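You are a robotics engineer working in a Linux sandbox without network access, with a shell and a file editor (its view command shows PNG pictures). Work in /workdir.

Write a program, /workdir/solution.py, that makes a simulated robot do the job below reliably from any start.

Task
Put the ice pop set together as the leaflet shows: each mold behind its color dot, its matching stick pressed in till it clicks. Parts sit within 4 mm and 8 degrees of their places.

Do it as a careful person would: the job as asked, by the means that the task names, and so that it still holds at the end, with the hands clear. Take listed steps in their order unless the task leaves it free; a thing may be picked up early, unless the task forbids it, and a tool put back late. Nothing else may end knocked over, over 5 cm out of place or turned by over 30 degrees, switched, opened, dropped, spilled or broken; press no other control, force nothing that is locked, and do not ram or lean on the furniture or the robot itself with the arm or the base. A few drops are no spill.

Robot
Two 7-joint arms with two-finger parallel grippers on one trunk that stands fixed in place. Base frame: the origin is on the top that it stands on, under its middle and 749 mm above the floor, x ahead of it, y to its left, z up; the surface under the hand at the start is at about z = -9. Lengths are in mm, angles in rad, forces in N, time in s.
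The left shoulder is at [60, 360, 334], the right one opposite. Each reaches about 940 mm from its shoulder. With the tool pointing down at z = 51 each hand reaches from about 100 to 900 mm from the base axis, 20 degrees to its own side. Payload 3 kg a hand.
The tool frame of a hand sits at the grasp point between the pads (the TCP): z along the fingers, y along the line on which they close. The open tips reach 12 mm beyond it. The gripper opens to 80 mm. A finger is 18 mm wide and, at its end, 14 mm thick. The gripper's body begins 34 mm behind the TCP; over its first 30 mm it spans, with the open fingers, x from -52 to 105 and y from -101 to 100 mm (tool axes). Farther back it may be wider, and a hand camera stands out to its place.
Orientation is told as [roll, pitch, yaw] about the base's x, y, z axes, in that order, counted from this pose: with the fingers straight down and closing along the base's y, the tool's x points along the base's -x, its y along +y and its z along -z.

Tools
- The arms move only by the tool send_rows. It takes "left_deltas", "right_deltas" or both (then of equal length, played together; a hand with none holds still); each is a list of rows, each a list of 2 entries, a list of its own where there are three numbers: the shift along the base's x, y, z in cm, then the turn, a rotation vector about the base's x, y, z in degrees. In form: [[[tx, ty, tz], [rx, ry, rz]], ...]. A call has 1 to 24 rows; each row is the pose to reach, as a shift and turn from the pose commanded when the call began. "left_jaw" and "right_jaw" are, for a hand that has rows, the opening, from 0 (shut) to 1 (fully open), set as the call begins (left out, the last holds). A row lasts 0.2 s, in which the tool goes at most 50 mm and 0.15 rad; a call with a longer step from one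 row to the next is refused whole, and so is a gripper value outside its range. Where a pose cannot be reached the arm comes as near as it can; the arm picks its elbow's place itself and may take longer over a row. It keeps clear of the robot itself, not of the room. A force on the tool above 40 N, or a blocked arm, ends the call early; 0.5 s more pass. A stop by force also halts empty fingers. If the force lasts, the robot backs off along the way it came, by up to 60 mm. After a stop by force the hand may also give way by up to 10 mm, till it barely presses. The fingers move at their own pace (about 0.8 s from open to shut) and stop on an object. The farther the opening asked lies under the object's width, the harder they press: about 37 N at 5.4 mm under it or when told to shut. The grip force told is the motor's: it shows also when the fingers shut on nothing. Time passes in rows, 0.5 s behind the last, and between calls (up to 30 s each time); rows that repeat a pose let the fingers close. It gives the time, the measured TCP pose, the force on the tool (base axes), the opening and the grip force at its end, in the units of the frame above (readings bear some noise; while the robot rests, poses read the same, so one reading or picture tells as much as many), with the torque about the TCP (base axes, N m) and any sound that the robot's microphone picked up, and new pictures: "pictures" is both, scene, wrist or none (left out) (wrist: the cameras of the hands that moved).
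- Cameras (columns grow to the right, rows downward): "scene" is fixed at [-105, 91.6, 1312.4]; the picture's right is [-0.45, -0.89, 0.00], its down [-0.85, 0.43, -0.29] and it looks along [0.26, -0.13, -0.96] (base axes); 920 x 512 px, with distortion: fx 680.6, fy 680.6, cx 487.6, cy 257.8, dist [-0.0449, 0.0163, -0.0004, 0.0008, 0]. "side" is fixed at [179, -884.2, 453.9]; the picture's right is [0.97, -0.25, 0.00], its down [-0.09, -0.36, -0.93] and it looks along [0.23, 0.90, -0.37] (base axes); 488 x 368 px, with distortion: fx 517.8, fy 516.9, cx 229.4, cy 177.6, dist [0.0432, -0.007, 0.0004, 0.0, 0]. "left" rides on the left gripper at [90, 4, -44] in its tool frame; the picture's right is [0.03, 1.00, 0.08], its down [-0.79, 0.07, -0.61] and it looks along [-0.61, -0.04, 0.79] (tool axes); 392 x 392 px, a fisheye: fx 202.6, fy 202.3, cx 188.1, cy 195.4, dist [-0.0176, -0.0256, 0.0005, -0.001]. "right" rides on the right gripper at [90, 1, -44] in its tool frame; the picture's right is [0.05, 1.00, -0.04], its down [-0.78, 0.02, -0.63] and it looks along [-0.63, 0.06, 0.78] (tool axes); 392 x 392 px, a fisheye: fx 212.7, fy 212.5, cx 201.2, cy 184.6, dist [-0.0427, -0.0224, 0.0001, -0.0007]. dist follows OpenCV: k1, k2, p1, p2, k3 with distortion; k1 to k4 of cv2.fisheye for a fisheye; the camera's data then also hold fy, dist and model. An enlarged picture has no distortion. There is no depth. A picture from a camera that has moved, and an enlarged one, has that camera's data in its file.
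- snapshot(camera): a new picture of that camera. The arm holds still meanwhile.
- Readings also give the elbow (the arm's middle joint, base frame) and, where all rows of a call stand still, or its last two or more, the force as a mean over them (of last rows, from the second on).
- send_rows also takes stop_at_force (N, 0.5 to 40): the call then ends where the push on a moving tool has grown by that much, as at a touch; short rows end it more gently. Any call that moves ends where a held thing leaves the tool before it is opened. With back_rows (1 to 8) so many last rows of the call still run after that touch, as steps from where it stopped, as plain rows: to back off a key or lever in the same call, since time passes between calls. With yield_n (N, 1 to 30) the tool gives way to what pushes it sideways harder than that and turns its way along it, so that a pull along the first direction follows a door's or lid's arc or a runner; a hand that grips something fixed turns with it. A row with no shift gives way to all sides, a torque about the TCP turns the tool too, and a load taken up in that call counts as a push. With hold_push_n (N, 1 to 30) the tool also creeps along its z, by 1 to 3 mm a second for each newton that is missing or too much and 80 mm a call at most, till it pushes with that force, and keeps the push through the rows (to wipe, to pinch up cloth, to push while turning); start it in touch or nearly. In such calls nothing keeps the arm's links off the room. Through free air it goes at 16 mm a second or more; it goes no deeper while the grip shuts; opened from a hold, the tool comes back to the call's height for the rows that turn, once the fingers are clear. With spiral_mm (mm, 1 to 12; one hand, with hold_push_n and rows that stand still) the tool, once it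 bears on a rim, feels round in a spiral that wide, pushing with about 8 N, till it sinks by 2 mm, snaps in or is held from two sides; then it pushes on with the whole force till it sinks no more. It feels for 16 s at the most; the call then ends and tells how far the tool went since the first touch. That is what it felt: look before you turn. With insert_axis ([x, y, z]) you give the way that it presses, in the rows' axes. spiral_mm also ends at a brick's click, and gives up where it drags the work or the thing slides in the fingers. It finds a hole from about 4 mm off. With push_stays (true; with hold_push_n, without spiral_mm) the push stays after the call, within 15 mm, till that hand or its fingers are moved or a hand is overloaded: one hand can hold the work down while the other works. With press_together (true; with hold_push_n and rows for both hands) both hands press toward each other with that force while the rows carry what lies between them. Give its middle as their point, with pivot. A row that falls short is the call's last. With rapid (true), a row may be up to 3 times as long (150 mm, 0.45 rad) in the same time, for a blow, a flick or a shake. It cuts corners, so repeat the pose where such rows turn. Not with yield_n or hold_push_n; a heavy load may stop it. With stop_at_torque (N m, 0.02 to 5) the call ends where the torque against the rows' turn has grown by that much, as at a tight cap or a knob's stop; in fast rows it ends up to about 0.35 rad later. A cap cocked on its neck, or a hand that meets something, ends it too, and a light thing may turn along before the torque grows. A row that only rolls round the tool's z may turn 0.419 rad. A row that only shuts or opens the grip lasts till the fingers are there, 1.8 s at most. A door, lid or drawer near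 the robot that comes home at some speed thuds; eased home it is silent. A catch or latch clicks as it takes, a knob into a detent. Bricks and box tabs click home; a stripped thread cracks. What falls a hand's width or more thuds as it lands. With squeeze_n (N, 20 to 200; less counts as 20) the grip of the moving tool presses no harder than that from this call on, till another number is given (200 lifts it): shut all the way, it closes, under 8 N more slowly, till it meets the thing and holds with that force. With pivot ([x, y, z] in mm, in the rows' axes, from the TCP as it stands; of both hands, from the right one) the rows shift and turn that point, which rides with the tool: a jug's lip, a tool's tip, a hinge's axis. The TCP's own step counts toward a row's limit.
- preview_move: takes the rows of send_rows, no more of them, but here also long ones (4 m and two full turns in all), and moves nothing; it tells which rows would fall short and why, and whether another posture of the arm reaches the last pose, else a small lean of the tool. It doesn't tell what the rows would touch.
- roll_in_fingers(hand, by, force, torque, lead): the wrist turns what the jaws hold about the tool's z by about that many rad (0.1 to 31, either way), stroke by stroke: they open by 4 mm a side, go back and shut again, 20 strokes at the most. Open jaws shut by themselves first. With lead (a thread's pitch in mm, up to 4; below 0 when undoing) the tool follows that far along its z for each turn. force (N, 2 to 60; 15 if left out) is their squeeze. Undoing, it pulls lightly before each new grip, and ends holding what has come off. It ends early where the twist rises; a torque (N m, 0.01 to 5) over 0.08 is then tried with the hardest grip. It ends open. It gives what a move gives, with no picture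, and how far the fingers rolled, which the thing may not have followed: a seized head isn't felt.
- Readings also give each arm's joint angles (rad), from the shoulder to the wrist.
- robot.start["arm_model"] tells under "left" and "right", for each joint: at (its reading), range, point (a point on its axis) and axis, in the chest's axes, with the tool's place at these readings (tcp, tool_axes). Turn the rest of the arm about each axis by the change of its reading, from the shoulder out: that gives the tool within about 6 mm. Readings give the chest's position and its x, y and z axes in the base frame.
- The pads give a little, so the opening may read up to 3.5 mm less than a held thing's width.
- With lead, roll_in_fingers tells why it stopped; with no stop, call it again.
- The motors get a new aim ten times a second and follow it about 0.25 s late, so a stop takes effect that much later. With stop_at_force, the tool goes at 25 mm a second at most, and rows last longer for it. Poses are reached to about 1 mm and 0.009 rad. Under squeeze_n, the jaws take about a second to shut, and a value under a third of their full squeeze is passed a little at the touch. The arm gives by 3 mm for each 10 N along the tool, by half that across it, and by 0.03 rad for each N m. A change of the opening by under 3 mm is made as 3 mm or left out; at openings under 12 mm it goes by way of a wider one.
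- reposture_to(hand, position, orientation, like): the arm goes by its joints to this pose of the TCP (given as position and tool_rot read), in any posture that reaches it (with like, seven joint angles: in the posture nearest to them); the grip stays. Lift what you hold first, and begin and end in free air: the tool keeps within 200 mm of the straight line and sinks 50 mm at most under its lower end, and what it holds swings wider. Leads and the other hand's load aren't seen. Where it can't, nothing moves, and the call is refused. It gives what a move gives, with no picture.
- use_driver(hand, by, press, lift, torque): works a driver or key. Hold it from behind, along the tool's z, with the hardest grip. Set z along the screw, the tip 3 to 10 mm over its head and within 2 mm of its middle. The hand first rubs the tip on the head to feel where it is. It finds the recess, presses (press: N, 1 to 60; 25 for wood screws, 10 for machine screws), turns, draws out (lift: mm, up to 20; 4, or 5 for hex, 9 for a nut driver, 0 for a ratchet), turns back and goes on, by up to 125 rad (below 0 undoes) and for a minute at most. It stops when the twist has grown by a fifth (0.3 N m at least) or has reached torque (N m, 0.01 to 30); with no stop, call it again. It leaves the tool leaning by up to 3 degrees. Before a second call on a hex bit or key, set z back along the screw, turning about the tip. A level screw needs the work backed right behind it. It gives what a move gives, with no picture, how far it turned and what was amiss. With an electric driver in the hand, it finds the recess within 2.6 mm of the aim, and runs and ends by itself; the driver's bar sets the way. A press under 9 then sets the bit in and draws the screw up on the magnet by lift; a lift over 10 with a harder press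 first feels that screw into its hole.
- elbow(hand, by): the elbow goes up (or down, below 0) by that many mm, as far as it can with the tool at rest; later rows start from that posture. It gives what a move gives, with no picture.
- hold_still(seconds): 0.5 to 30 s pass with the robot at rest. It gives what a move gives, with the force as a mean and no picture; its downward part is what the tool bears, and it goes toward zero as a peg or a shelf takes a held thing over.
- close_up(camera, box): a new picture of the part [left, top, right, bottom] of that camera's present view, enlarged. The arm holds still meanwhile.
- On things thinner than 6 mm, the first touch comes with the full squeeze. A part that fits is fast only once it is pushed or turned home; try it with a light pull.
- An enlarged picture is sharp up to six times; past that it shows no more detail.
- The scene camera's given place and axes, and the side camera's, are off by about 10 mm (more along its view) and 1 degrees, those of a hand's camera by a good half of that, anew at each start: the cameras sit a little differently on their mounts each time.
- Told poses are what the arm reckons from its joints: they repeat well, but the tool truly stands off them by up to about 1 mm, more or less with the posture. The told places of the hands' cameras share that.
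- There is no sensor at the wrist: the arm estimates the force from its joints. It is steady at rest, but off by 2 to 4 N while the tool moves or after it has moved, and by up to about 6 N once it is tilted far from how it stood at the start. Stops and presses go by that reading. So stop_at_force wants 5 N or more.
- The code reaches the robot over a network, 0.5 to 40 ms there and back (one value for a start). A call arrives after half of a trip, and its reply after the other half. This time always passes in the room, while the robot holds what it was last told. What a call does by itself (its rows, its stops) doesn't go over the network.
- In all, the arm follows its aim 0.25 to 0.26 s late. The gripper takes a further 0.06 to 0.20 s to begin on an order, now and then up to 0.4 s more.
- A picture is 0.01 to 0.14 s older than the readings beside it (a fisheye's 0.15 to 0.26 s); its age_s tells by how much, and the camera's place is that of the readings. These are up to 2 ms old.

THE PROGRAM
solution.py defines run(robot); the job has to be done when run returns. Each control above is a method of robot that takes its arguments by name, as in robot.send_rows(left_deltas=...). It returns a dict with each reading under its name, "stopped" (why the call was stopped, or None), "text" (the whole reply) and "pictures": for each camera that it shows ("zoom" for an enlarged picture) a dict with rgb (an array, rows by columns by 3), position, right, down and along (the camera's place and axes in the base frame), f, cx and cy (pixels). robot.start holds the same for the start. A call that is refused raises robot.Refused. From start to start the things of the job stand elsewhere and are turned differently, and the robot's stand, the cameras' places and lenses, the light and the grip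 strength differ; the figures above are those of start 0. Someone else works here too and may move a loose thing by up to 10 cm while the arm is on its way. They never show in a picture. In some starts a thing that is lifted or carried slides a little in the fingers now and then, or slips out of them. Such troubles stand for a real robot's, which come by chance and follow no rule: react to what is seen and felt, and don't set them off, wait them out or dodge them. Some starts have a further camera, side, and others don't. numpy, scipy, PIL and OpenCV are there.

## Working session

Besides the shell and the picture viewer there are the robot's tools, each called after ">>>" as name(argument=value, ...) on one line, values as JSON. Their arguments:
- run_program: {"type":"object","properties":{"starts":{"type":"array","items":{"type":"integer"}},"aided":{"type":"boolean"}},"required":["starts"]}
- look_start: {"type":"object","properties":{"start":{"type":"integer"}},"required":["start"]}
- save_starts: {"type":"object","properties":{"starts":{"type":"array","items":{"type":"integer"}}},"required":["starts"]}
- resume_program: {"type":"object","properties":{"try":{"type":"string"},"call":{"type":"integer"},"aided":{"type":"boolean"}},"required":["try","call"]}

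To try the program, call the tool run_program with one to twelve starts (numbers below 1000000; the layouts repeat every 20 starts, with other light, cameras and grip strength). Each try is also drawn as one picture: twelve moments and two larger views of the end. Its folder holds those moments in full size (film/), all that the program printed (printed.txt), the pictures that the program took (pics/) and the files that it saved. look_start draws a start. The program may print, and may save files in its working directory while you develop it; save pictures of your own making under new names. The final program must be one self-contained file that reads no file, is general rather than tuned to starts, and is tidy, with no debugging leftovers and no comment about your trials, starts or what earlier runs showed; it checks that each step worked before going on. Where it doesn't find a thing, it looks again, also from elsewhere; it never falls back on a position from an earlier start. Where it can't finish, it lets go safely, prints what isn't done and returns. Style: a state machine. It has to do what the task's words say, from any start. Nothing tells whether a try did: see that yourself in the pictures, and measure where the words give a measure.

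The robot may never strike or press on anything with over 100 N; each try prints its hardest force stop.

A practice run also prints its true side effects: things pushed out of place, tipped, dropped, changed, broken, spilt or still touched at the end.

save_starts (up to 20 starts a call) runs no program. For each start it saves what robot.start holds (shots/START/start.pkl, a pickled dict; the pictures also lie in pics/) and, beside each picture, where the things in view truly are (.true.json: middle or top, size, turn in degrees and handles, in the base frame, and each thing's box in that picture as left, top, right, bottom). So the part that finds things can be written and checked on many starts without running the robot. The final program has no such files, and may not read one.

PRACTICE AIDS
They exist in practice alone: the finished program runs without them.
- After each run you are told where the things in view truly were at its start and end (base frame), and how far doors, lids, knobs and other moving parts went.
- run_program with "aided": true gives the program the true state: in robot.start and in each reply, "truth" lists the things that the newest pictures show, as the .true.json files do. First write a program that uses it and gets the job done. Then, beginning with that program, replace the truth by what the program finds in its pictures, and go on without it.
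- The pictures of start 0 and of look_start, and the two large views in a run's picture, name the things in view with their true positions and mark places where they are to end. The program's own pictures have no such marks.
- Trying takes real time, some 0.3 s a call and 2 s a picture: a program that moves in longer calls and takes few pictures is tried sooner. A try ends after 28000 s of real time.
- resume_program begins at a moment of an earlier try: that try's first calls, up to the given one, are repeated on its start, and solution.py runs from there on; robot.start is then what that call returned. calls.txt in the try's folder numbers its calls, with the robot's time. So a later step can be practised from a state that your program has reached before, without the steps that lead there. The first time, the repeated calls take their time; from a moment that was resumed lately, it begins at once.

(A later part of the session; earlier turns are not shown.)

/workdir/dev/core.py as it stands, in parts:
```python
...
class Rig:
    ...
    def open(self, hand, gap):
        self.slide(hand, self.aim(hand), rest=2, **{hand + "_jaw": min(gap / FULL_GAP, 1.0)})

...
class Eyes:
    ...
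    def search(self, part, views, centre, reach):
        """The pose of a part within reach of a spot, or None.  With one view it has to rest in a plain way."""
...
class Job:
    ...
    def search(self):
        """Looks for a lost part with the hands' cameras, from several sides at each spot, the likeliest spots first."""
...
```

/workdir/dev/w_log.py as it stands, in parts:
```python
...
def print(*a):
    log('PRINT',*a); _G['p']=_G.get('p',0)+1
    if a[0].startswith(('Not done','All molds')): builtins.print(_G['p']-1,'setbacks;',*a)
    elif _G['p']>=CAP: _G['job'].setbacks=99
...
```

>>> run_program(starts=[22,28,30,31,32,33,34,36,37,38,39,55], aided=true)

```text
start 22: the program ran to its end; ended at 938 s after 694 calls; force stops 1, the hardest at 40 N; side effects: none; picture: runs/017_start22/film.png
truly, at the start (base frame, mm): ice pop stand middle [278.0, -6.0, 16.0], turned 93.0 degrees; red ice pop mold middle [348.0, 268.0, 8.0], turned 78.0 degrees; orange ice pop mold middle [337.0, 203.0, 8.0], turned -107.0 degrees; yellow ice pop mold middle [455.0, 241.0, 8.0], turned -128.0 degrees; green ice pop mold middle [482.0, 311.0, 8.0], turned -123.0 degrees; blue ice pop mold middle [451.0, 171.0, 8.0], turned 73.0 degrees; purple ice pop mold middle [365.0, 344.0, 8.0], turned 78.0 degrees; red ice pop stick middle [238.0, -288.0, 53.0], turned -90.0 degrees; orange ice pop stick middle [238.0, -221.0, 53.0], turned -90.0 degrees; yellow ice pop stick middle [316.0, -288.0, 53.0], turned -90.0 degrees; green ice pop stick middle [316.0, -355.0, 53.0], turned -90.0 degrees; blue ice pop stick middle [237.0, -354.0, 53.0], turned -90.0 degrees; purple ice pop stick middle [317.0, -222.0, 53.0], turned -104.0 degrees; leaflet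 middle [593.0, -62.0, 125.0], turned -102.0 degrees; mold tray middle [405.0, 255.0, -1.0], turned -102.0 degrees; bamboo drying board middle [277.0, -288.0, 24.0], turned -90.0 degrees
truly, at the end (base frame, mm): ice pop stand middle [279.0, -5.0, 16.0], turned 93.0 degrees; red ice pop mold middle [252.0, -71.0, 39.0], turned 93.0 degrees; orange ice pop mold middle [248.0, -6.0, 39.0], turned 94.0 degrees; yellow ice pop mold middle [246.0, 58.0, 39.0], turned 93.0 degrees; green ice pop mold middle [313.0, -68.0, 39.0], turned 94.0 degrees; blue ice pop mold middle [309.0, -4.0, 39.0], turned 93.0 degrees; purple ice pop mold middle [306.0, 62.0, 39.0], turned 93.0 degrees; red ice pop stick middle [252.0, -71.0, 71.0], turned -87.0 degrees; orange ice pop stick middle [248.0, -6.0, 71.0], turned -86.0 degrees; yellow ice pop stick middle [246.0, 58.0, 71.0], turned 93.0 degrees; green ice pop stick middle [313.0, -68.0, 71.0], turned 94.0 degrees; blue ice pop stick middle [309.0, -3.0, 71.0], turned -86.0 degrees; purple ice pop stick middle [306.0, 62.0, 71.0], turned -87.0 degrees
0 setbacks; All molds are in the stand and all sticks have clicked.

start 28: the program ran to its end; ended at 895 s after 660 calls; force stops 0; side effects: none; picture: runs/017_start28/film.png
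truly, at the start (base frame, mm): ice pop stand middle [326.0, 2.0, 19.0], turned 179.0 degrees; red ice pop mold middle [312.0, 272.0, 10.0], turned 86.0 degrees; orange ice pop mold middle [422.0, 332.0, 10.0], turned 112.0 degrees; yellow ice pop mold middle [428.0, 195.0, 10.0], turned -90.0 degrees; green ice pop mold middle [307.0, 175.0, 10.0], turned 89.0 degrees; blue ice pop mold middle [427.0, 263.0, 10.0], turned 101.0 degrees; purple ice pop mold middle [318.0, 350.0, 10.0], turned 86.0 degrees; red ice pop stick middle [240.0, -336.0, 60.0], turned -120.0 degrees; orange ice pop stick middle [360.0, -219.0, 60.0], turned 59.0 degrees; yellow ice pop stick middle [259.0, -266.0, 60.0], turned -105.0 degrees; green ice pop stick middle [278.0, -197.0, 60.0], turned 89.0 degrees; blue ice pop stick middle [341.0, -289.0, 60.0], turned -102.0 degrees; purple ice pop stick middle [322.0, -359.0, 60.0], turned 80.0 degrees; leaflet middle [593.0, -47.0, 127.0], turned -93.0 degrees; mold tray middle [370.0, 268.0, 1.0], turned -94.0 degrees; bamboo drying board middle [300.0, -278.0, 28.0], turned -105.0 degrees
truly, at the end (base frame, mm): ice pop stand middle [326.0, 3.0, 19.0], turned 179.0 degrees; red ice pop mold middle [394.0, -31.0, 44.0], turned 179.0 degrees; orange ice pop mold middle [325.0, -31.0, 44.0], turned -1.0 degrees; yellow ice pop mold middle [255.0, -30.0, 44.0], turned -1.0 degrees; green ice pop mold middle [398.0, 34.0, 44.0], turned -2.0 degrees; blue ice pop mold middle [327.0, 36.0, 44.0], turned -1.0 degrees; purple ice pop mold middle [256.0, 37.0, 44.0], turned -2.0 degrees; red ice pop stick middle [395.0, -31.0, 79.0], turned 179.0 degrees; orange ice pop stick middle [326.0, -31.0, 79.0], turned -1.0 degrees; yellow ice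 pop stick middle [255.0, -30.0, 79.0], turned -1.0 degrees; green ice pop stick middle [398.0, 34.0, 79.0], turned -2.0 degrees; blue ice pop stick middle [327.0, 36.0, 79.0], turned -1.0 degrees; purple ice pop stick middle [256.0, 37.0, 79.0], turned 178.0 degrees
0 setbacks; All molds are in the stand and all sticks have clicked.

start 30: the program ran to its end; ended at 965 s after 717 calls; force stops 0; side effects: none; picture: runs/017_start30/film.png
truly, at the start (base frame, mm): ice pop stand middle [380.0, -5.0, 17.0], turned 168.0 degrees; red ice pop mold middle [351.0, 283.0, 8.0], turned 76.0 degrees; orange ice pop mold middle [503.0, 320.0, 8.0], turned 58.0 degrees; yellow ice pop mold middle [446.0, 184.0, 8.0], turned -109.0 degrees; green ice pop mold middle [460.0, 259.0, 8.0], turned 61.0 degrees; blue ice pop mold middle [326.0, 215.0, 8.0], turned -105.0 degrees; purple ice pop mold middle [371.0, 365.0, 8.0], turned 76.0 degrees; red ice pop stick middle [229.0, -318.0, 58.0], turned -93.0 degrees; orange ice pop stick middle [342.0, -191.0, 58.0], turned -85.0 degrees; yellow ice pop stick middle [314.0, -335.0, 58.0], turned 64.0 degrees; green ice pop stick middle [328.0, -263.0, 58.0], turned -106.0 degrees; blue ice pop stick middle [243.0, -246.0, 58.0], turned 79.0 degrees; purple ice pop stick middle [257.0, -174.0, 58.0], turned -101.0 degrees; leaflet middle [614.0, -24.0, 124.0], turned -103.0 degrees; mold tray middle [412.0, 268.0, -2.0], turned -104.0 degrees; bamboo drying board middle [286.0, -255.0, 26.0], turned -101.0 degrees
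truly, at the end (base frame, mm): ice pop stand middle [380.0, -5.0, 17.0], turned 168.0 degrees; red ice pop mold middle [443.0, -52.0, 42.0], turned -11.0 degrees; orange ice pop mold middle [373.0, -38.0, 42.0], turned -12.0 degrees; yellow ice pop mold middle [304.0, -23.0, 42.0], turned 168.0 degrees; green ice pop mold middle [457.0, 14.0, 42.0], turned -11.0 degrees; blue ice pop mold middle [387.0, 29.0, 42.0], turned -12.0 degrees; purple ice pop mold middle [317.0, 42.0, 42.0], turned -12.0 degrees; red ice pop stick middle [444.0, -52.0, 78.0], turned -11.0 degrees; orange ice pop stick middle [373.0, -38.0, 78.0], turned -11.0 degrees; yellow ice pop stick middle [304.0, -23.0, 78.0], turned 169.0 degrees; green ice pop stick middle [457.0, 14.0, 78.0], turned 169.0 degrees; blue ice pop stick middle [388.0, 29.0, 78.0], turned -12.0 degrees; purple ice pop stick middle [317.0, 42.0, 78.0], turned -12.0 degrees
1 setbacks; All molds are in the stand and all sticks have clicked.

start 31: the program ran to its end; ended at 895 s after 674 calls; force stops 0; side effects: none; picture: runs/017_start31/film.png
truly, at the start (base frame, mm): ice pop stand middle [362.0, -120.0, 14.0], turned 6.0 degrees; red ice pop mold middle [264.0, 196.0, 6.0], turned 96.0 degrees; orange ice pop mold middle [380.0, 116.0, 6.0], turned 94.0 degrees; yellow ice pop mold middle [382.0, 200.0, 6.0], turned -83.0 degrees; green ice pop mold middle [278.0, 101.0, 6.0], turned 130.0 degrees; blue ice pop mold middle [400.0, 280.0, 6.0], turned -132.0 degrees; purple ice pop mold middle [255.0, 282.0, 6.0], turned 96.0 degrees; red ice pop stick middle [323.0, -296.0, 52.0], turned 111.0 degrees; orange ice pop stick middle [357.0, -426.0, 52.0], turned 112.0 degrees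; yellow ice pop stick middle [400.0, -276.0, 52.0], turned 105.0 degrees; green ice pop stick middle [433.0, -407.0, 52.0], turned -81.0 degrees; blue ice pop stick middle [417.0, -341.0, 52.0], turned -90.0 degrees; purple ice pop stick middle [340.0, -361.0, 52.0], turned 110.0 degrees; leaflet middle [613.0, -26.0, 123.0], turned -87.0 degrees; bamboo drying board middle [378.0, -351.0, 22.0], turned -75.0 degrees; mold tray middle [328.0, 203.0, -3.0], turned -84.0 degrees
truly, at the end (base frame, mm): ice pop stand middle [362.0, -120.0, 14.0], turned 6.0 degrees; red ice pop mold middle [293.0, -95.0, 37.0], turned -174.0 degrees; orange ice pop mold middle [359.0, -89.0, 37.0], turned 6.0 degrees; yellow ice pop mold middle [424.0, -83.0, 37.0], turned 6.0 degrees; green ice pop mold middle [301.0, -156.0, 37.0], turned 6.0 degrees; blue ice pop mold middle [364.0, -151.0, 37.0], turned 6.0 degrees; purple ice pop mold middle [430.0, -143.0, 37.0], turned -175.0 degrees; red ice pop stick middle [293.0, -95.0, 70.0], turned -174.0 degrees; orange ice pop stick middle [360.0, -89.0, 70.0], turned -174.0 degrees; yellow ice pop stick middle [425.0, -83.0, 70.0], turned -174.0 degrees; green ice pop stick middle [301.0, -156.0, 70.0], turned 6.0 degrees; blue ice pop stick middle [365.0, -151.0, 70.0], turned 5.0 degrees; purple ice pop stick middle [430.0, -143.0, 70.0], turned -175.0 degrees; bamboo drying board middle [378.0, -351.0, 22.0], turned -75.0 degrees
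0 setbacks; All molds are in the stand and all sticks have clicked.

start 32: the program ran to its end; ended at 916 s after 685 calls; force stops 0; side effects: none; picture: runs/017_start32/film.png
truly, at the start (base frame, mm): ice pop stand middle [361.0, -81.0, 21.0], turned -75.0 degrees; red ice pop mold middle [249.0, 171.0, 12.0], turned 98.0 degrees; orange ice pop mold middle [359.0, 187.0, 12.0], turned 82.0 degrees; yellow ice pop mold middle [350.0, 256.0, 12.0], turned -92.0 degrees; green ice pop mold middle [245.0, 94.0, 12.0], turned 96.0 degrees; blue ice pop mold middle [370.0, 105.0, 12.0], turned -74.0 degrees; purple ice pop mold middle [238.0, 250.0, 12.0], turned 98.0 degrees; red ice pop stick middle [387.0, -281.0, 62.0], turned -88.0 degrees; orange ice pop stick middle [407.0, -351.0, 62.0], turned 106.0 degrees; yellow ice pop stick middle [427.0, -421.0, 62.0], turned 96.0 degrees; green ice pop stick middle [325.0, -375.0, 62.0], turned 88.0 degrees; blue ice pop stick middle [345.0, -445.0, 62.0], turned -84.0 degrees; purple ice pop stick middle [304.0, -305.0, 62.0], turned 106.0 degrees; bamboo drying board middle [366.0, -363.0, 30.0], turned -74.0 degrees; leaflet middle [593.0, -93.0, 128.0], turned -81.0 degrees; mold tray middle [308.0, 179.0, 3.0], turned -82.0 degrees
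truly, at the end (base frame, mm): ice pop stand middle [361.0, -81.0, 21.0], turned -75.0 degrees; red ice pop mold middle [376.0, -4.0, 46.0], turned 105.0 degrees; orange ice pop mold middle [394.0, -71.0, 46.0], turned 105.0 degrees; yellow ice pop mold middle [412.0, -141.0, 46.0], turned 105.0 degrees; green ice pop mold middle [311.0, -21.0, 46.0], turned 105.0 degrees; blue ice pop mold middle [329.0, -89.0, 46.0], turned 106.0 degrees; purple ice pop mold middle [347.0, -158.0, 46.0], turned 106.0 degrees; red ice pop stick middle [376.0, -3.0, 81.0], turned -75.0 degrees; orange ice pop stick middle [394.0, -71.0, 81.0], turned 105.0 degrees; yellow ice pop stick middle [412.0, -140.0, 81.0], turned 104.0 degrees; green ice pop stick middle [311.0, -20.0, 81.0], turned -75.0 degrees; blue ice pop stick middle [329.0, -89.0, 81.0], turned 106.0 degrees; purple ice pop stick middle [347.0, -159.0, 81.0], turned 106.0 degrees; bamboo drying board middle [366.0, -363.0, 30.0], turned -74.0 degrees
0 setbacks; All molds are in the stand and all sticks have clicked.

start 33: the program ran to its end; ended at 972 s after 695 calls; force stops 0; side effects: none; picture: runs/017_start33/film.png
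truly, at the start (base frame, mm): ice pop stand middle [316.0, -154.0, 23.0], turned 35.0 degrees; red ice pop mold middle [256.0, 158.0, 14.0], turned 100.0 degrees; orange ice pop mold middle [394.0, 180.0, 14.0], turned 7.0 degrees; yellow ice pop mold middle [287.0, 74.0, 14.0], turned -8.0 degrees; green ice pop mold middle [361.0, 276.0, 14.0], turned 105.0 degrees; blue ice pop mold middle [391.0, 86.0, 14.0], turned -79.0 degrees; purple ice pop mold middle [241.0, 245.0, 14.0], turned 100.0 degrees; red ice pop stick middle [462.0, -437.0, 64.0], turned 98.0 degrees; orange ice pop stick middle [443.0, -292.0, 64.0], turned 98.0 degrees; yellow ice pop stick middle [357.0, -303.0, 64.0], turned -75.0 degrees; green ice pop stick middle [377.0, -448.0, 64.0], turned 98.0 degrees; blue ice pop stick middle [367.0, -376.0, 64.0], turned 98.0 degrees; purple ice pop stick middle [452.0, -364.0, 64.0], turned 98.0 degrees; bamboo drying board middle [410.0, -370.0, 32.0], turned -82.0 degrees; leaflet middle [624.0, -62.0, 130.0], turned -82.0 degrees
truly, at the end (base frame, mm): ice pop stand middle [316.0, -154.0, 23.0], turned 35.0 degrees; red ice pop mold middle [238.0, -168.0, 48.0], turned 36.0 degrees; orange ice pop mold middle [297.0, -126.0, 48.0], turned 35.0 degrees; yellow ice pop mold middle [356.0, -85.0, 48.0], turned 35.0 degrees; green ice pop mold middle [276.0, -222.0, 48.0], turned 35.0 degrees; blue ice pop mold middle [335.0, -181.0, 48.0], turned 35.0 degrees; purple ice pop mold middle [393.0, -140.0, 48.0], turned -145.0 degrees; red ice pop stick middle [238.0, -168.0, 84.0], turned -144.0 degrees; orange ice pop stick middle [297.0, -125.0, 84.0], turned 34.0 degrees; yellow ice pop stick middle [356.0, -85.0, 84.0], turned -145.0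 degrees; green ice pop stick middle [277.0, -222.0, 84.0], turned -145.0 degrees; blue ice pop stick middle [335.0, -181.0, 84.0], turned -146.0 degrees; purple ice pop stick middle [393.0, -140.0, 84.0], turned -145.0 degrees; bamboo drying board middle [410.0, -370.0, 32.0], turned -82.0 degrees
0 setbacks; All molds are in the stand and all sticks have clicked.

start 34: the program ran to its end; ended at 1068 s after 748 calls; force stops 0; side effects: none; picture: runs/017_start34/film.png
truly, at the start (base frame, mm): ice pop stand middle [297.0, 24.0, 14.0], turned 13.0 degrees; red ice pop mold middle [258.0, 305.0, 6.0], turned 98.0 degrees; orange ice pop mold middle [364.0, 399.0, 6.0], turned -82.0 degrees; yellow ice pop mold middle [366.0, 303.0, 6.0], turned 94.0 degrees; green ice pop mold middle [386.0, 233.0, 6.0], turned -84.0 degrees; blue ice pop mold middle [283.0, 227.0, 6.0], turned 95.0 degrees; purple ice pop mold middle [247.0, 383.0, 6.0], turned 98.0 degrees; red ice pop stick middle [324.0, -174.0, 51.0], turned 99.0 degrees; orange ice pop stick middle [411.0, -226.0, 51.0], turned -81.0 degrees; yellow ice pop stick middle [400.0, -161.0, 51.0], turned -91.0 degrees; green ice pop stick middle [346.0, -304.0, 51.0], turned -81.0 degrees; blue ice pop stick middle [422.0, -291.0, 51.0], turned -81.0 degrees; purple ice pop stick middle [335.0, -239.0, 51.0], turned -68.0 degrees; leaflet middle [609.0, 31.0, 123.0], turned -79.0 degrees; bamboo drying board middle [373.0, -232.0, 21.0], turned -81.0 degrees; mold tray middle [317.0, 313.0, -2.0], turned -82.0 degrees
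truly, at the end (base frame, mm): ice pop stand middle [297.0, 24.0, 14.0], turned 13.0 degrees; red ice pop mold middle [228.0, 40.0, 36.0], turned 13.0 degrees; orange ice pop mold middle [291.0, 54.0, 36.0], turned 12.0 degrees; yellow ice pop mold middle [352.0, 68.0, 36.0], turned 13.0 degrees; green ice pop mold middle [240.0, -20.0, 36.0], turned -167.0 degrees; blue ice pop mold middle [304.0, -4.0, 36.0], turned -167.0 degrees; purple ice pop mold middle [367.0, 9.0, 36.0], turned -167.0 degrees; red ice pop stick middle [228.0, 40.0, 68.0], turned -168.0 degrees; orange ice pop stick middle [291.0, 54.0, 68.0], turned 11.0 degrees; yellow ice pop stick middle [353.0, 68.0, 68.0], turned 13.0 degrees; green ice pop stick middle [240.0, -20.0, 68.0], turned -168.0 degrees; blue ice pop stick middle [304.0, -4.0, 68.0], turned 13.0 degrees; purple ice pop stick middle [367.0, 9.0, 68.0], turned 12.0 degrees
1 setbacks; All molds are in the stand and all sticks have clicked.

start 36: the program ran to its end; ended at 1068 s after 761 calls; force stops 0; side effects: none; picture: runs/017_start36/film.png
truly, at the start (base frame, mm): ice pop stand middle [256.0, -39.0, 21.0], turned -163.0 degrees; red ice pop mold middle [320.0, 275.0, 13.0], turned 77.0 degrees; orange ice pop mold middle [448.0, 324.0, 13.0], turned 67.0 degrees; yellow ice pop mold middle [420.0, 186.0, 13.0], turned -78.0 degrees; green ice pop mold middle [312.0, 185.0, 13.0], turned -170.0 degrees; blue ice pop mold middle [459.0, 252.0, 13.0], turned -115.0 degrees; purple ice pop mold middle [339.0, 360.0, 13.0], turned 77.0 degrees; red ice pop stick middle [239.0, -257.0, 59.0], turned -99.0 degrees; orange ice pop stick middle [298.0, -345.0, 59.0], turned 64.0 degrees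; yellow ice pop stick middle [334.0, -213.0, 59.0], turned 74.0 degrees; green ice pop stick middle [257.0, -192.0, 59.0], turned 74.0 degrees; blue ice pop stick middle [316.0, -279.0, 59.0], turned -123.0 degrees; purple ice pop stick middle [220.0, -323.0, 59.0], turned -106.0 degrees; leaflet middle [567.0, -66.0, 130.0], turned -102.0 degrees; bamboo drying board middle [277.0, -268.0, 29.0], turned -106.0 degrees; mold tray middle [383.0, 261.0, 4.0], turned -103.0 degrees
truly, at the end (base frame, mm): ice pop stand middle [256.0, -39.0, 21.0], turned -163.0 degrees; red ice pop mold middle [328.0, -50.0, 44.0], turned -163.0 degrees; orange ice pop mold middle [266.0, -69.0, 44.0], turned 17.0 degrees; yellow ice pop mold middle [203.0, -88.0, 44.0], turned 17.0 degrees; green ice pop mold middle [310.0, 11.0, 44.0], turned -163.0 degrees; blue ice pop mold middle [246.0, -9.0, 44.0], turned 17.0 degrees; purple ice pop mold middle [184.0, -27.0, 44.0], turned -163.0 degrees; red ice pop stick middle [328.0, -50.0, 77.0], turned 17.0 degrees; orange ice pop stick middle [266.0, -69.0, 77.0], turned 16.0 degrees; yellow ice pop stick middle [203.0, -88.0, 77.0], turned 17.0 degrees; green ice pop stick middle [311.0, 11.0, 77.0], turned 19.0 degrees; blue ice pop stick middle [247.0, -9.0, 77.0], turned -163.0 degrees; purple ice pop stick middle [184.0, -27.0, 77.0], turned 17.0 degrees
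3 setbacks; All molds are in the stand and all sticks have clicked.

start 37: the program ran to its end; ended at 983 s after 709 calls; force stops 0; side effects: none; picture: runs/017_start37/film.png
truly, at the start (base frame, mm): ice pop stand middle [399.0, -49.0, 19.0], turned 179.0 degrees; red ice pop mold middle [247.0, 238.0, 10.0], turned 103.0 degrees; orange ice pop mold middle [350.0, 358.0, 10.0], turned 4.0 degrees; yellow ice pop mold middle [273.0, 167.0, 10.0], turned 98.0 degrees; green ice pop mold middle [390.0, 191.0, 10.0], turned 117.0 degrees; blue ice pop mold middle [388.0, 268.0, 10.0], turned -70.0 degrees; purple ice pop mold middle [228.0, 323.0, 10.0], turned 103.0 degrees; red ice pop stick middle [466.0, -249.0, 58.0], turned 111.0 degrees; orange ice pop stick middle [390.0, -278.0, 58.0], turned -62.0 degrees; yellow ice pop stick middle [366.0, -213.0, 58.0], turned 111.0 degrees; green ice pop stick middle [415.0, -343.0, 58.0], turned -69.0 degrees; blue ice pop stick middle [442.0, -185.0, 58.0], turned -69.0 degrees; purple ice pop stick middle [491.0, -314.0, 58.0], turned 101.0 degrees; bamboo drying board middle [428.0, -264.0, 27.0], turned -69.0 degrees; leaflet middle [626.0, 36.0, 127.0], turned -77.0 degrees
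truly, at the end (base frame, mm): ice pop stand middle [398.0, -51.0, 19.0], turned 179.0 degrees; red ice pop mold middle [465.0, -83.0, 42.0], turned 179.0 degrees; orange ice pop mold middle [398.0, -83.0, 42.0], turned -1.0 degrees; yellow ice pop mold middle [330.0, -80.0, 42.0], turned -1.0 degrees; green ice pop mold middle [466.0, -20.0, 42.0], turned 0.0 degrees; blue ice pop mold middle [398.0, -19.0, 42.0], turned -2.0 degrees; purple ice pop mold middle [331.0, -19.0, 42.0], turned -1.0 degrees; red ice pop stick middle [465.0, -83.0, 76.0], turned 179.0 degrees; orange ice pop stick middle [399.0, -83.0, 76.0], turned -1.0 degrees; yellow ice pop stick middle [330.0, -81.0, 76.0], turned 179.0 degrees; green ice pop stick middle [466.0, -20.0, 76.0], turned 0.0 degrees; blue ice pop stick middle [399.0, -19.0, 76.0], turned -2.0 degrees; purple ice pop stick middle [332.0, -19.0, 76.0], turned 179.0 degrees
1 setbacks; All molds are in the stand and all sticks have clicked.

start 38: the program ran to its end; ended at 874 s after 664 calls; force stops 0; side effects: none; picture: runs/017_start38/film.png
truly, at the start (base frame, mm): ice pop stand middle [310.0, -93.0, 22.0], turned 5.0 degrees; red ice pop mold middle [313.0, 226.0, 14.0], turned 88.0 degrees; orange ice pop mold middle [431.0, 129.0, 14.0], turned -87.0 degrees; yellow ice pop mold middle [428.0, 222.0, 14.0], turned -113.0 degrees; green ice pop mold middle [415.0, 299.0, 14.0], turned -93.0 degrees; blue ice pop mold middle [315.0, 137.0, 14.0], turned 89.0 degrees; purple ice pop mold middle [316.0, 303.0, 14.0], turned 88.0 degrees; red ice pop stick middle [401.0, -320.0, 60.0], turned 64.0 degrees; orange ice pop stick middle [383.0, -385.0, 60.0], turned 75.0 degrees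; yellow ice pop stick middle [306.0, -364.0, 60.0], turned 58.0 degrees; green ice pop stick middle [324.0, -299.0, 60.0], turned -105.0 degrees; blue ice pop stick middle [419.0, -254.0, 60.0], turned 58.0 degrees; purple ice pop stick middle [342.0, -233.0, 60.0], turned 84.0 degrees; leaflet middle [618.0, -112.0, 131.0], turned -91.0 degrees; bamboo drying board middle [363.0, -309.0, 30.0], turned -105.0 degrees; mold tray middle [370.0, 224.0, 6.0], turned -92.0 degrees
truly, at the end (base frame, mm): ice pop stand middle [310.0, -93.0, 22.0], turned 5.0 degrees; red ice pop mold middle [241.0, -68.0, 45.0], turned -175.0 degrees; orange ice pop mold middle [308.0, -61.0, 45.0], turned 5.0 degrees; yellow ice pop mold middle [373.0, -56.0, 45.0], turned 5.0 degrees; green ice pop mold middle [247.0, -129.0, 45.0], turned 5.0 degrees; blue ice pop mold middle [314.0, -123.0, 45.0], turned 5.0 degrees; purple ice pop mold middle [378.0, -117.0, 45.0], turned -175.0 degrees; red ice pop stick middle [241.0, -68.0, 79.0], turned 5.0 degrees; orange ice pop stick middle [308.0, -61.0, 79.0], turned -175.0 degrees; yellow ice pop stick middle [374.0, -56.0, 79.0], turned 5.0 degrees; green ice pop stick middle [247.0, -129.0, 79.0], turned -175.0 degrees; blue ice pop stick middle [314.0, -123.0, 79.0], turned 5.0 degrees; purple ice pop stick middle [378.0, -117.0, 78.0], turned 5.0 degrees; bamboo drying board middle [363.0, -309.0, 30.0], turned -105.0 degrees
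0 setbacks; All molds are in the stand and all sticks have clicked.

start 39: the program ran to its end; ended at 1063 s after 712 calls; force stops 0; side effects: none; picture: runs/017_start39/film.png
truly, at the start (base frame, mm): ice pop stand middle [402.0, -37.0, 23.0], turned 92.0 degrees; red ice pop mold middle [262.0, 248.0, 14.0], turned 92.0 degrees; orange ice pop mold middle [256.0, 167.0, 14.0], turned -96.0 degrees; yellow ice pop mold middle [400.0, 344.0, 14.0], turned -58.0 degrees; green ice pop mold middle [405.0, 166.0, 14.0], turned -127.0 degrees; blue ice pop mold middle [402.0, 253.0, 14.0], turned 88.0 degrees; purple ice pop mold middle [259.0, 334.0, 14.0], turned 92.0 degrees; red ice pop stick middle [296.0, -301.0, 64.0], turned -84.0 degrees; orange ice pop stick middle [390.0, -364.0, 64.0], turned -84.0 degrees; yellow ice pop stick middle [382.0, -291.0, 64.0], turned 112.0 degrees; green ice pop stick middle [288.0, -228.0, 64.0], turned 96.0 degrees; blue ice pop stick middle [304.0, -374.0, 64.0], turned -68.0 degrees; purple ice pop stick middle [374.0, -218.0, 64.0], turned 101.0 degrees; leaflet middle [595.0, -15.0, 130.0], turned -89.0 degrees; mold tray middle [326.0, 250.0, 4.0], turned -88.0 degrees; bamboo drying board middle [339.0, -296.0, 32.0], turned -84.0 degrees
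truly, at the end (base frame, mm): ice pop stand middle [402.0, -37.0, 23.0], turned 92.0 degrees; red ice pop mold middle [371.0, -110.0, 48.0], turned 92.0 degrees; orange ice pop mold middle [369.0, -38.0, 48.0], turned 91.0 degrees; yellow ice pop mold middle [366.0, 32.0, 48.0], turned 91.0 degrees; green ice pop mold middle [438.0, -107.0, 48.0], turned 93.0 degrees; blue ice pop mold middle [437.0, -36.0, 48.0], turned 92.0 degrees; purple ice pop mold middle [434.0, 36.0, 48.0], turned 92.0 degrees; red ice pop stick middle [371.0, -110.0, 84.0], turned 92.0 degrees; orange ice pop stick middle [369.0, -37.0, 84.0], turned -88.0 degrees; yellow ice pop stick middle [366.0, 33.0, 84.0], turned 91.0 degrees; green ice pop stick middle [438.0, -107.0, 84.0], turned -86.0 degrees; blue ice pop stick middle [437.0, -36.0, 84.0], turned -87.0 degrees; purple ice pop stick middle [434.0, 36.0, 84.0], turned 92.0 degrees; bamboo drying board middle [339.0, -296.0, 32.0], turned -84.0 degrees
1 setbacks; All molds are in the stand and all sticks have clicked.

start 55: the program ran to its end; ended at 948 s after 669 calls; force stops 0; side effects: none; picture: runs/017_start55/film.png
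truly, at the start (base frame, mm): ice pop stand middle [278.0, -99.0, 18.0], turned 151.0 degrees; red ice pop mold middle [285.0, 210.0, 10.0], turned 87.0 degrees; orange ice pop mold middle [300.0, 113.0, 10.0], turned 173.0 degrees; yellow ice pop mold middle [420.0, 98.0, 10.0], turned -92.0 degrees; green ice pop mold middle [433.0, 188.0, 10.0], turned -93.0 degrees; blue ice pop mold middle [427.0, 282.0, 10.0], turned 1.0 degrees; purple ice pop mold middle [290.0, 294.0, 10.0], turned 87.0 degrees; red ice pop stick middle [352.0, -340.0, 54.0], turned 81.0 degrees; orange ice pop stick middle [277.0, -328.0, 54.0], turned 77.0 degrees; yellow ice pop stick middle [287.0, -263.0, 54.0], turned 81.0 degrees; green ice pop stick middle [362.0, -275.0, 54.0], turned 80.0 degrees; blue ice pop stick middle [266.0, -392.0, 54.0], turned 81.0 degrees; purple ice pop stick middle [342.0, -404.0, 54.0], turned 81.0 degrees; bamboo drying board middle [314.0, -334.0, 25.0], turned -99.0 degrees; leaflet middle [602.0, -75.0, 127.0], turned -93.0 degrees; mold tray middle [348.0, 206.0, 2.0], turned -93.0 degrees
truly, at the end (base frame, mm): ice pop stand middle [277.0, -99.0, 18.0], turned 151.0 degrees; red ice pop mold middle [317.0, -155.0, 40.0], turned -29.0 degrees; orange ice pop mold middle [263.0, -126.0, 40.0], turned 150.0 degrees; yellow ice pop mold middle [207.0, -94.0, 40.0], turned 151.0 degrees; green ice pop mold middle [347.0, -103.0, 40.0], turned -30.0 degrees; blue ice pop mold middle [293.0, -73.0, 40.0], turned -30.0 degrees; purple ice pop mold middle [238.0, -42.0, 40.0], turned -29.0 degrees; red ice pop stick middle [318.0, -156.0, 71.0], turned -29.0 degrees; orange ice pop stick middle [263.0, -126.0, 71.0], turned 150.0 degrees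; yellow ice pop stick middle [207.0, -94.0, 71.0], turned 151.0 degrees; green ice pop stick middle [347.0, -104.0, 71.0], turned -29.0 degrees; blue ice pop stick middle [293.0, -73.0, 72.0], turned 150.0 degrees; purple ice pop stick middle [238.0, -42.0, 71.0], turned 151.0 degrees; bamboo drying board middle [314.0, -334.0, 25.0], turned -99.0 degrees
0 setbacks; All molds are in the stand and all sticks have clicked.
```

```bash
cd /workdir; grep -H "PRINT\|HOOKERR" runs/017_*/log.txt | grep -v "All molds"; grep -n -B10 -A6 "40 N\|above" runs/017_start22/log.txt | cut -c1-300 | head -40; for d in runs/017_*; do echo $d $(grep -c REFUSED $d/log.txt) $(grep -c "NOT REACHED" $d/log.txt) $(grep -c "out of reach" $d/log.txt) $(grep -c "posture off" $d/log.txt) lay $(grep -c "LAY_DOWN" $d/log.txt) wf $(grep -c "watch False" $d/log.txt) re $(grep -c "REALIGN" $d/log.txt); done; cat > dev/slides.py <<'E'
import sys,re
import numpy as np
for f in sys.argv[1:]:
  for l in open(f):
    if '  hold ' not in l: continue
    a=re.findall(r'\[([^\]]*)\]',l)
    d=np.array(a[2].split(),float); r=np.array(a[3].split(),float)
    if abs(d).max()>4 or abs(r).max()>4: print(f[5:16],l[:150].rstrip())
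E
python3 dev/slides.py runs/017_*/log.txt
```

```text
runs/017_start30/log.txt:  89.6 PRINT yellow mold, hand_over: it has shifted in the fingers
runs/017_start34/log.txt: 208.4 PRINT red mold, approach: it isn't where it was
runs/017_start36/log.txt: 510.1 PRINT purple mold, hand_over: the left arm was stopped on its way
runs/017_start36/log.txt: 530.9 PRINT purple mold, route: it left the fingers
runs/017_start36/log.txt: 560.4 PRINT purple mold, approach: it lies otherwise than it was seen
runs/017_start37/log.txt: 835.9 PRINT blue stick, approach: it isn't where it was
runs/017_start39/log.txt: 493.0 PRINT purple mold, approach: the left arm was stopped on its way
331- 670.0 == CHECK red stick call 486
332- 670.0   refit red stick [115, 116] [0.98] [1.8 2.5] ERR [ 0.6 -0.6  0.3] tilt 2/1
333- 670.0 == CHOOSE red stick call 488
334- 670.0   plan purple stick cost 3.4 right z 18 w 12 open 26 tilt 15 lift 110 [ 0.7 -0.4 -0.   2.8 -0.2  0.9 -0.5]
335- 670.0 == APPROACH purple stick call 488
336- 670.0   plan purple stick cost 3.4 right z 18 w 12 open 26 tilt 15 lift 110 [ 0.7 -0.4 -0.   2.8 -0.2  0.9 -0.5]
337- 680.5   refit purple stick [117] [1.0] [0.3 0.1] ERR [0.1 0.  1.4] tilt 0/0
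338- 680.5 == PICK purple stick call 493
339- 680.5   plan purple stick cost 3.2 right z 18 w 12 open 26 tilt 15 lift 110 [ 0.7 -0.4 -0.   2.8 -0.2  0.9 -0.5]
340- 684.4   refit purple stick [118] [0.98] [0.2 0.1] ERR [0.2 0.1 1.3] tilt 0/0
341: 688.0     send right [ 316.4 -221.7   79.4] off [-0.3  0.1  0.2] gap 13.8 F [-2.2  1.1  0.9] NOT REACHED stopped in row 1 (right hand): the force on the tool passed its limit at 40 N (the readings are from after the stop); the commanded pose is now the measured one ['stopped in row 1 (right han
342- 690.6 == ROUTE purple stick call 501
343- 690.6 == CARRY purple stick call 501
344- 699.0   watch True [ -11.6 -283.4 -188.4]
345- 699.9   stand 119 True [0.66] [279.1  -5.   40.4] 92.8 ('TRUE', [278.0, -5.0], 93.0)
346- 699.9 == SET_IN purple stick call 507
347- 699.9   hold right [121, 122] [0.99] [-4.3 -0.2 17.2] [ 0.5 -0.4 -0.1] ERR [ 0.2 -0.3  0.8] tilt 1/0
runs/017_start22 0 9 0 2 lay 0 wf 0 re 1
runs/017_start28 0 7 0 2 lay 0 wf 0 re 0
runs/017_start30 1 7 0 3 lay 1 wf 0 re 0
runs/017_start31 2 8 0 0 lay 0 wf 0 re 0
runs/017_start32 0 6 0 0 lay 0 wf 0 re 0
runs/017_start33 2 7 0 0 lay 0 wf 0 re 0
runs/017_start34 1 8 0 0 lay 2 wf 0 re 0
runs/017_start36 4 9 2 2 lay 0 wf 0 re 0
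runs/017_start37 2 6 0 1 lay 1 wf 0 re 0
runs/017_start38 0 7 0 0 lay 0 wf 0 re 0
runs/017_start39 1 7 0 1 lay 1 wf 0 re 0
runs/017_start55 0 7 0 1 lay 0 wf 0 re 0
017_start22  699.9   hold right [121, 122] [0.99] [-4.3 -0.2 17.2] [ 0.5 -0.4 -0.1] ERR [ 0.2 -0.3  0.8] tilt 1/0
017_start22  736.2   hold right [125, 126] [0.64, 0.58, 0.48, 0.48, 0.6, 0.54, 0.5, 0.53, 0.35, 0.44] [-1.5 -0.   5.9] [-0.1  9.8 -0.1] ERR [ 0.5 -3.8 -4.4] tilt
017_start30   89.6   hold left [17, 18] [0.68, 0.5, 0.25, 0.31, 0.43, 0.98] [-2.3  0.  23.5] [  0.6 -28.1   1.9] ERR [ 0.1  0.2 -0.3] tilt 29/29
017_start31  300.0   hold left [53, 54] [0.94] [5.1 0.4 7. ] [ -0.4 -13.4   0.8] ERR [-0.8  0.6 -0.5] tilt 45/45
017_start34  164.0   hold left [29, 30] [0.82] [ 4.7  0.1 -2.2] [ 1.1 -0.1  0.8] ERR [-0.3  0.4 -0.4] tilt 56/57
017_start36  597.5   hold left [96, 97] [0.88] [-7.8 -0.3  4.5] [ 0.3  2.  -0.6] ERR [ 0.1 -1.4 -0.5] tilt 52/52
017_start38  298.9   hold left [53, 54] [0.89] [ 3.3 -0.   8.1] [ 0.1  0.4 -0.2] ERR [ 0.1 -0.2 -0.3] tilt 51/51
```

```bash
cd /workdir && sed -n 341,400p runs/017_start22/log.txt | cut -c1-175; sed -n 492,502p runs/017_start22/calls.txt | cut -c1-250
```

```text
 688.0     send right [ 316.4 -221.7   79.4] off [-0.3  0.1  0.2] gap 13.8 F [-2.2  1.1  0.9] NOT REACHED stopped in row 1 (right hand): the force on the tool passed its limit
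 690.6 == ROUTE purple stick call 501
 690.6 == CARRY purple stick call 501
 699.0   watch True [ -11.6 -283.4 -188.4]
 699.9   stand 119 True [0.66] [279.1  -5.   40.4] 92.8 ('TRUE', [278.0, -5.0], 93.0)
 699.9 == SET_IN purple stick call 507
 699.9   hold right [121, 122] [0.99] [-4.3 -0.2 17.2] [ 0.5 -0.4 -0.1] ERR [ 0.2 -0.3  0.8] tilt 1/0
 699.9   refit purple mold [123, 124] [0.96] [0.3 0.2] ERR [ 1.1 -0.2  1.1] tilt 0/0
 705.3 == PRESS purple stick call 514
 707.9     send right [305.7  61.5 128.1] off [0.3 0.4 8.6] gap 11.7 F [-1.2  0.5  0.9] NOT REACHED stopped in row 10 (right hand): the force on the tool changed by as much as
 711.6     send right [305.3  61.9 122.9] off [-0.1  0.8  2.8] gap 11.7 F [-1.4  1.2  6.4]   
 712.5     send right [305.1  62.6 121.7] off [-0.3  1.5  3.6] gap 11.7 F [-1.8  1.   9.9]   
 713.5     send right [305.4  63.4 121.2] off [0.  2.3 5.1] gap 11.7 F [-1.4  1.4 11.2]   
 714.4     send right [305.5  63.6 119.8] off [0.1 2.5 5.7] gap 12.0 F [-1.6  1.8 13.8]   
 715.3     send right [305.6  64.7 119.5] off [0.2 3.6 7.4] gap 12.0 F [-2.1  2.7 17.1]   
 716.2     send right [305.5  65.1 119.3] off [0.1 4.  9.2] gap 12.0 F [-2.1  3.5 19. ]   
 722.8     send right [305.7  62.1  98.6] off [0.3 1.  2.5] gap 11.7 F [-2.1  1.   7.5]   
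 723.7     send right [305.9  62.1  98.4] off [0.5 1.  4.3] gap 11.7 F [-1.7  0.9 10.1]   
 724.7     send right [305.9  62.6  97.7] off [0.5 1.6 5.6] gap 11.7 F [-1.8 -0.1 14.9]   
 725.6     send right [305.9  62.8  97.6] off [0.5 1.8 7.5] gap 11.7 F [-1.7  0.1 17.6]   
 726.5     send right [306.   62.8  97.4] off [0.6 1.8 9.3] gap 11.7 F [-2.4 -2.5 23.1]   
 727.4     send right [306.1  63.   97.3] off [ 0.7  2.  11.2] gap 11.7 F [-3.1 -4.4 28.7]   
 728.5 == REALIGN purple stick call 537
 735.2   watch True [-120.9 -312.5 -182.3]
 736.2   hold right [125, 126] [0.64, 0.58, 0.48, 0.48, 0.6, 0.54, 0.5, 0.53, 0.35, 0.44] [-1.5 -0.   5.9] [-0.1  9.8 -0.1] ERR [ 0.5 -3.8 -4.4] tilt 10/4
 736.2   refit purple mold [127, 128] [0.74] [0.7 0. ] ERR [ 0.  -0.4 -9.9] tilt 0/1
 737.8 == PRESS purple stick call 547
 745.4     send right [305.   60.8  96.7] off [-0.4  0.3  3.3] gap 11.7 F [-1.   0.1  6.6]   
 746.3     send right [305.8  61.1  96.6] off [0.4 0.6 5.2] gap 11.7 F [-1.9 -2.4 11.7]   
 747.2     send right [305.9  61.2  96.5] off [0.5 0.7 7.1] gap 11.7 F [-2.  -3.6 16.5]   
 748.1     send right [306.2  61.3  96.4] off [0.8 0.8 9. ] gap 11.7 F [-2.5 -5.4 21.6]   
 749.0     send right [306.5  61.6  96.3] off [ 1.1  1.1 10.9] gap 11.7 F [-3.5 -7.2 26.7]   
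 750.0     send right [306.3  61.6  95.1] off [ 0.9  1.1 11.7] gap 11.7 F [-3.1 -6.4 28.2]   ['heard: snap']
 750.9     send right [306.3  61.5  94.7] off [ 0.9  1.  13.3] gap 11.7 F [-3.3 -7.4 30.4]   
 756.0 == CHECK purple stick call 565
 756.0   refit purple stick [129, 130] [0.99] [2.6 0.7] ERR [ 0.6  0.5 -0.3] tilt 1/0
 756.0 == CHOOSE purple stick call 567
 756.0   plan blue stick cost 9.3 left z 25 w 21 open 35 tilt 30 lift 110 [ 1.1  1.  -0.   0.9  0.5  1.5 -2.1]
 756.0   plan green stick cost 5.1 right z 18 w 12 open 26 tilt 38 lift 110 [ 0.7 -0.3 -0.1  2.9 -0.6  1.1 -0.5]
 756.0 == APPROACH green stick call 567
 756.0   plan green stick cost 5.1 right z 18 w 12 open 26 tilt 38 lift 110 [ 0.7 -0.3 -0.1  2.9 -0.6  1.1 -0.5]
 777.0   refit blue stick [131] [1.0] [0.4 0.3] ERR [ 1.2 -0.2  1.4] tilt 0/0
 777.0   refit green stick [131] [1.0] [0.6 0.4] ERR [ 0.1 -0.1  1.4] tilt 0/0
 777.0 == PICK green stick call 574
 777.0   plan green stick cost 5.1 left z 18 w 12 open 26 tilt 15 lift 110 [ 0.7  0.7  0.5  1.6 -0.4  0.7 -3.3]
 794.9   refit green stick [132] [0.98] [0.5 0. ] ERR [-0.   0.4  1.3] tilt 0/0
 799.4     send left [ 316.  -353.9   79.7] off [-0.6  0.4  0.2] gap 11.7 F [ 1.8 -1.7  0.5]   
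 800.5     send left [ 316.4 -354.2  104.3] off [-0.2  0.1 -0.2] gap 11.7 F [1.6 0.1 1.2]   
 802.0     send left [ 316.8 -353.9  189.5] off [0.1 0.4 0. ] gap 11.7 F [-0.1 -0.8 -0.4]   
 802.0 == ROUTE green stick call 586
 802.0 == CARRY green stick call 586
 815.1   watch True [ 100.3  280.1 -164.8]
 816.0   stand 133 True [0.64] [279.1  -5.2  40.4] 93.0 ('TRUE', [279.0, -5.0], 93.0)
 816.0 == SET_IN green stick call 593
 816.0   hold left [135, 136] [0.95] [0.1 0.  0.6] [ 0.  -0.1 -0.1] ERR [ 0.6 -0.9  1. ] tilt 0/0
 816.0   refit green mold [137, 138] [0.94] [0.4 0.8] ERR [ 0.4 -0.1  1.1] tilt 0/0
 817.2     send left [313.1 -67.9 203.6] off [0.3 0.1 0.1] gap 11.7 F [-0.3 -0.9  1.7]   
 819.1     send left [312.3 -68.  168.4] off [-0.4  0.  -0.2] gap 11.7 F [-0.8 -0.3  1.6]   
 820.9     send left [312.6 -68.2 140.6] off [-0.1 -0.2  0. ] gap 11.7 F [-0.3 -0.9  1.6]   
 820.9 == PRESS green stick call 600
492 680.5 s send_rows
493 680.5 s close_up
494 683.0 s send_rows
495 684.4 s send_rows
496 684.4 s close_up
497 685.1 s send_rows
498 687.2 s send_rows
499 688.0 s send_rows
500 689.1 s send_rows
501 690.6 s send_rows
502 693.3 s reposture_to
```

```bash
cd /workdir && cat > dev/clicks.py <<'E'
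import sys,re
for f in sys.argv[1:]:
  out=[];prev=0
  for l in open(f):
    m=re.search(r'F \[([^\]]*)\]',l)
    if '== PRESS' in l: prev=0
    if m:
        F=list(map(float,m.group(1).split()))
        if 'heard' in l: out.append('%2.0f>%2.0f'%(prev,F[2]) + ('' if 'snap' in l else l[l.index('heard'):].strip()))
        prev=F[2]
  print(f[5:-8],' '.join(out))
E
python3 dev/clicks.py runs/01[67]_*/log.txt; grep -B12 -A3 "PRINT purple mold, hand_over" runs/017_start36/log.txt | cut -c1-290;  grep -B9 -A22 "PRINT purple mold, route" runs/017_start36/log.txt | grep -v "search.*stick" | cut -c1-200
```

```text
016_start21 14>12  7> 7 17>18 19>14 18>16 12>12
016_start23 19>13 16>14 11>14 15>14 16>10 16>17
016_start24 12>12 11>10 18>14 13> 8 14>14 16>12
016_start25 15>12  9>10 11>13 16>16 15>14 18>16
016_start27 15>16 10> 9 15>15 15>13 14>15 21>18
016_start29 16>14 14>17 10> 9 12>16 12>10 14>16
017_start22 19>14  8> 9 10>10 27>28 21>18 16>13
017_start28 13>11 12>12  7> 8 12> 9 12>13 20>14
017_start30 12>12 10>10 15>11 11>13 15>12 17>12
017_start31 17>14 19>15 11>10 19>13 13>15 10>13
017_start32 10>11  8> 9 13>12 21>16 12>14 19>14
017_start33 16>16 29>22 12>17 14>15 22>17 13>13
017_start34 12>13 14>11 17>12 12>11 20>16 12>10
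017_start36 -2> 1heard: thud', 'stopped in row 2 (left hand): the held thing left the tool; the commanded pose is now the measured one'] 23>19 14>15 13>12 12>10 12>11 17>12
017_start37 12>14 11>14 17>17 13>12 12>14 17>15
017_start38 13>12 19>16 19>18 10> 9 24>18 11>13
017_start39 14>16  8> 8 18>11 16>15 10>13 14> 9
017_start55 13>12 11>13 12>11 19>13 11>10 13>12
 497.3     send left [504.8 263.  130.6] off [-0.3  0.3  0.1] gap 41.6 F [-0.7  0.9  1.9]   
 498.1     send left [507.9 262.4 131.7] off [ 0.2  0.8 -0.2] gap 41.6 F [0.2 1.4 1.2]   
 498.8     send left [506.8 261.6 132.2] off [0.1 0.  0.1] gap 41.6 F [-1.3  0.3  1.6]   
 499.6     send left [501.8 261.2 131.9] off [-0.2 -0.4  0.7] gap 41.6 F [-1.7  0.2  0.3]   
 500.4     send left [494.2 261.  129.6] off [0.3 0.1 0.4] gap 41.6 F [-2.9  0.8 -0.5]   
 500.4 REFUSED reposture_to it found no way there; nothing moved
 503.3     send left [522.  211.6 122.7] off [-0.6  0.2  0.1] gap 41.6 F [-0.9 -0.1 -1.2]   
 505.5     send left [550.  182.7 130.7] off [-0.1  0.3  0.1] gap 41.6 F [-1.7  0.3 -0.5]   
 507.0     send left [569.3 174.5 142.7] off [0.1 0.1 0.4] gap 41.6 F [-0.1  2.   0.4]   
 508.0     send left [573.6 181.4 150.2] off [0.2 0.2 0.1] gap 41.6 F [-1.6  0.4 -0.3]   
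 509.2     send left [559.1 192.7 150.3] off [-0.2 -0.2 -0.6] gap 41.6 F [-1.  -1.2 -1.6]   
 510.1     send left [550.4 195.7 149.4] off [23.1 -4.   2.9] gap 41.6 F [-1.1  1.  -0.5] NOT REACHED  ['left hand out of reach, approached as far as the arm can: row 1 (row 1: joint 6, 7 at its end (1 is at the shoulder); short by 7.0 mm and 0.052 rad)']
 510.1 PRINT purple mold, hand_over: the left arm was stopped on its way
 510.1 == RECOVER purple mold call 324
 511.1     send left [550.4 195.6 149.3] off [ 0.  -0.1 -0.1] gap 41.6 F [-1.4  1.  -0.4]   
 513.0     send left [549.  197.1 162.1] off [ -1.4   1.6 -44.9] gap 41.6 F [-1.2  0.2 -0.9] NOT REACHED  ['left hand out of reach, approached as far as the arm can: row 2 (row 2: joint 6, 7 at its end (1 is at the shoulder); short by 16.0 mm and 0.017 rad)']
 530.9 == ROUTE purple mold call 343
 530.9 PRINT purple mold, route: it left the fingers
 530.9 == RECOVER purple mold call 343
 534.2     send left [469.3 599.8 349.6] off [-0.2 -0.4  0.1] gap 0.0 F [-1.   0.7  1.4]   
 535.2 == SURVEY purple mold call 345
 535.2   stand 82 True [] [256.1 -39.   45.3] -163.1 ('TRUE', [256.0, -39.0], -163.0)
 535.2   search purple mold [83] 0 None 
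 535.2   search purple mold [84] 0 None 
 535.2 == CHOOSE purple mold call 349
 535.2 == SEARCH purple mold call 349
 551.1   refit purple mold [85, 86, 87, 88] [0.0] [0. 0.] ERR [-549.2 -413.5   36. ] tilt 0/86
 551.1   search purple mold [85, 86] 0 None 
```

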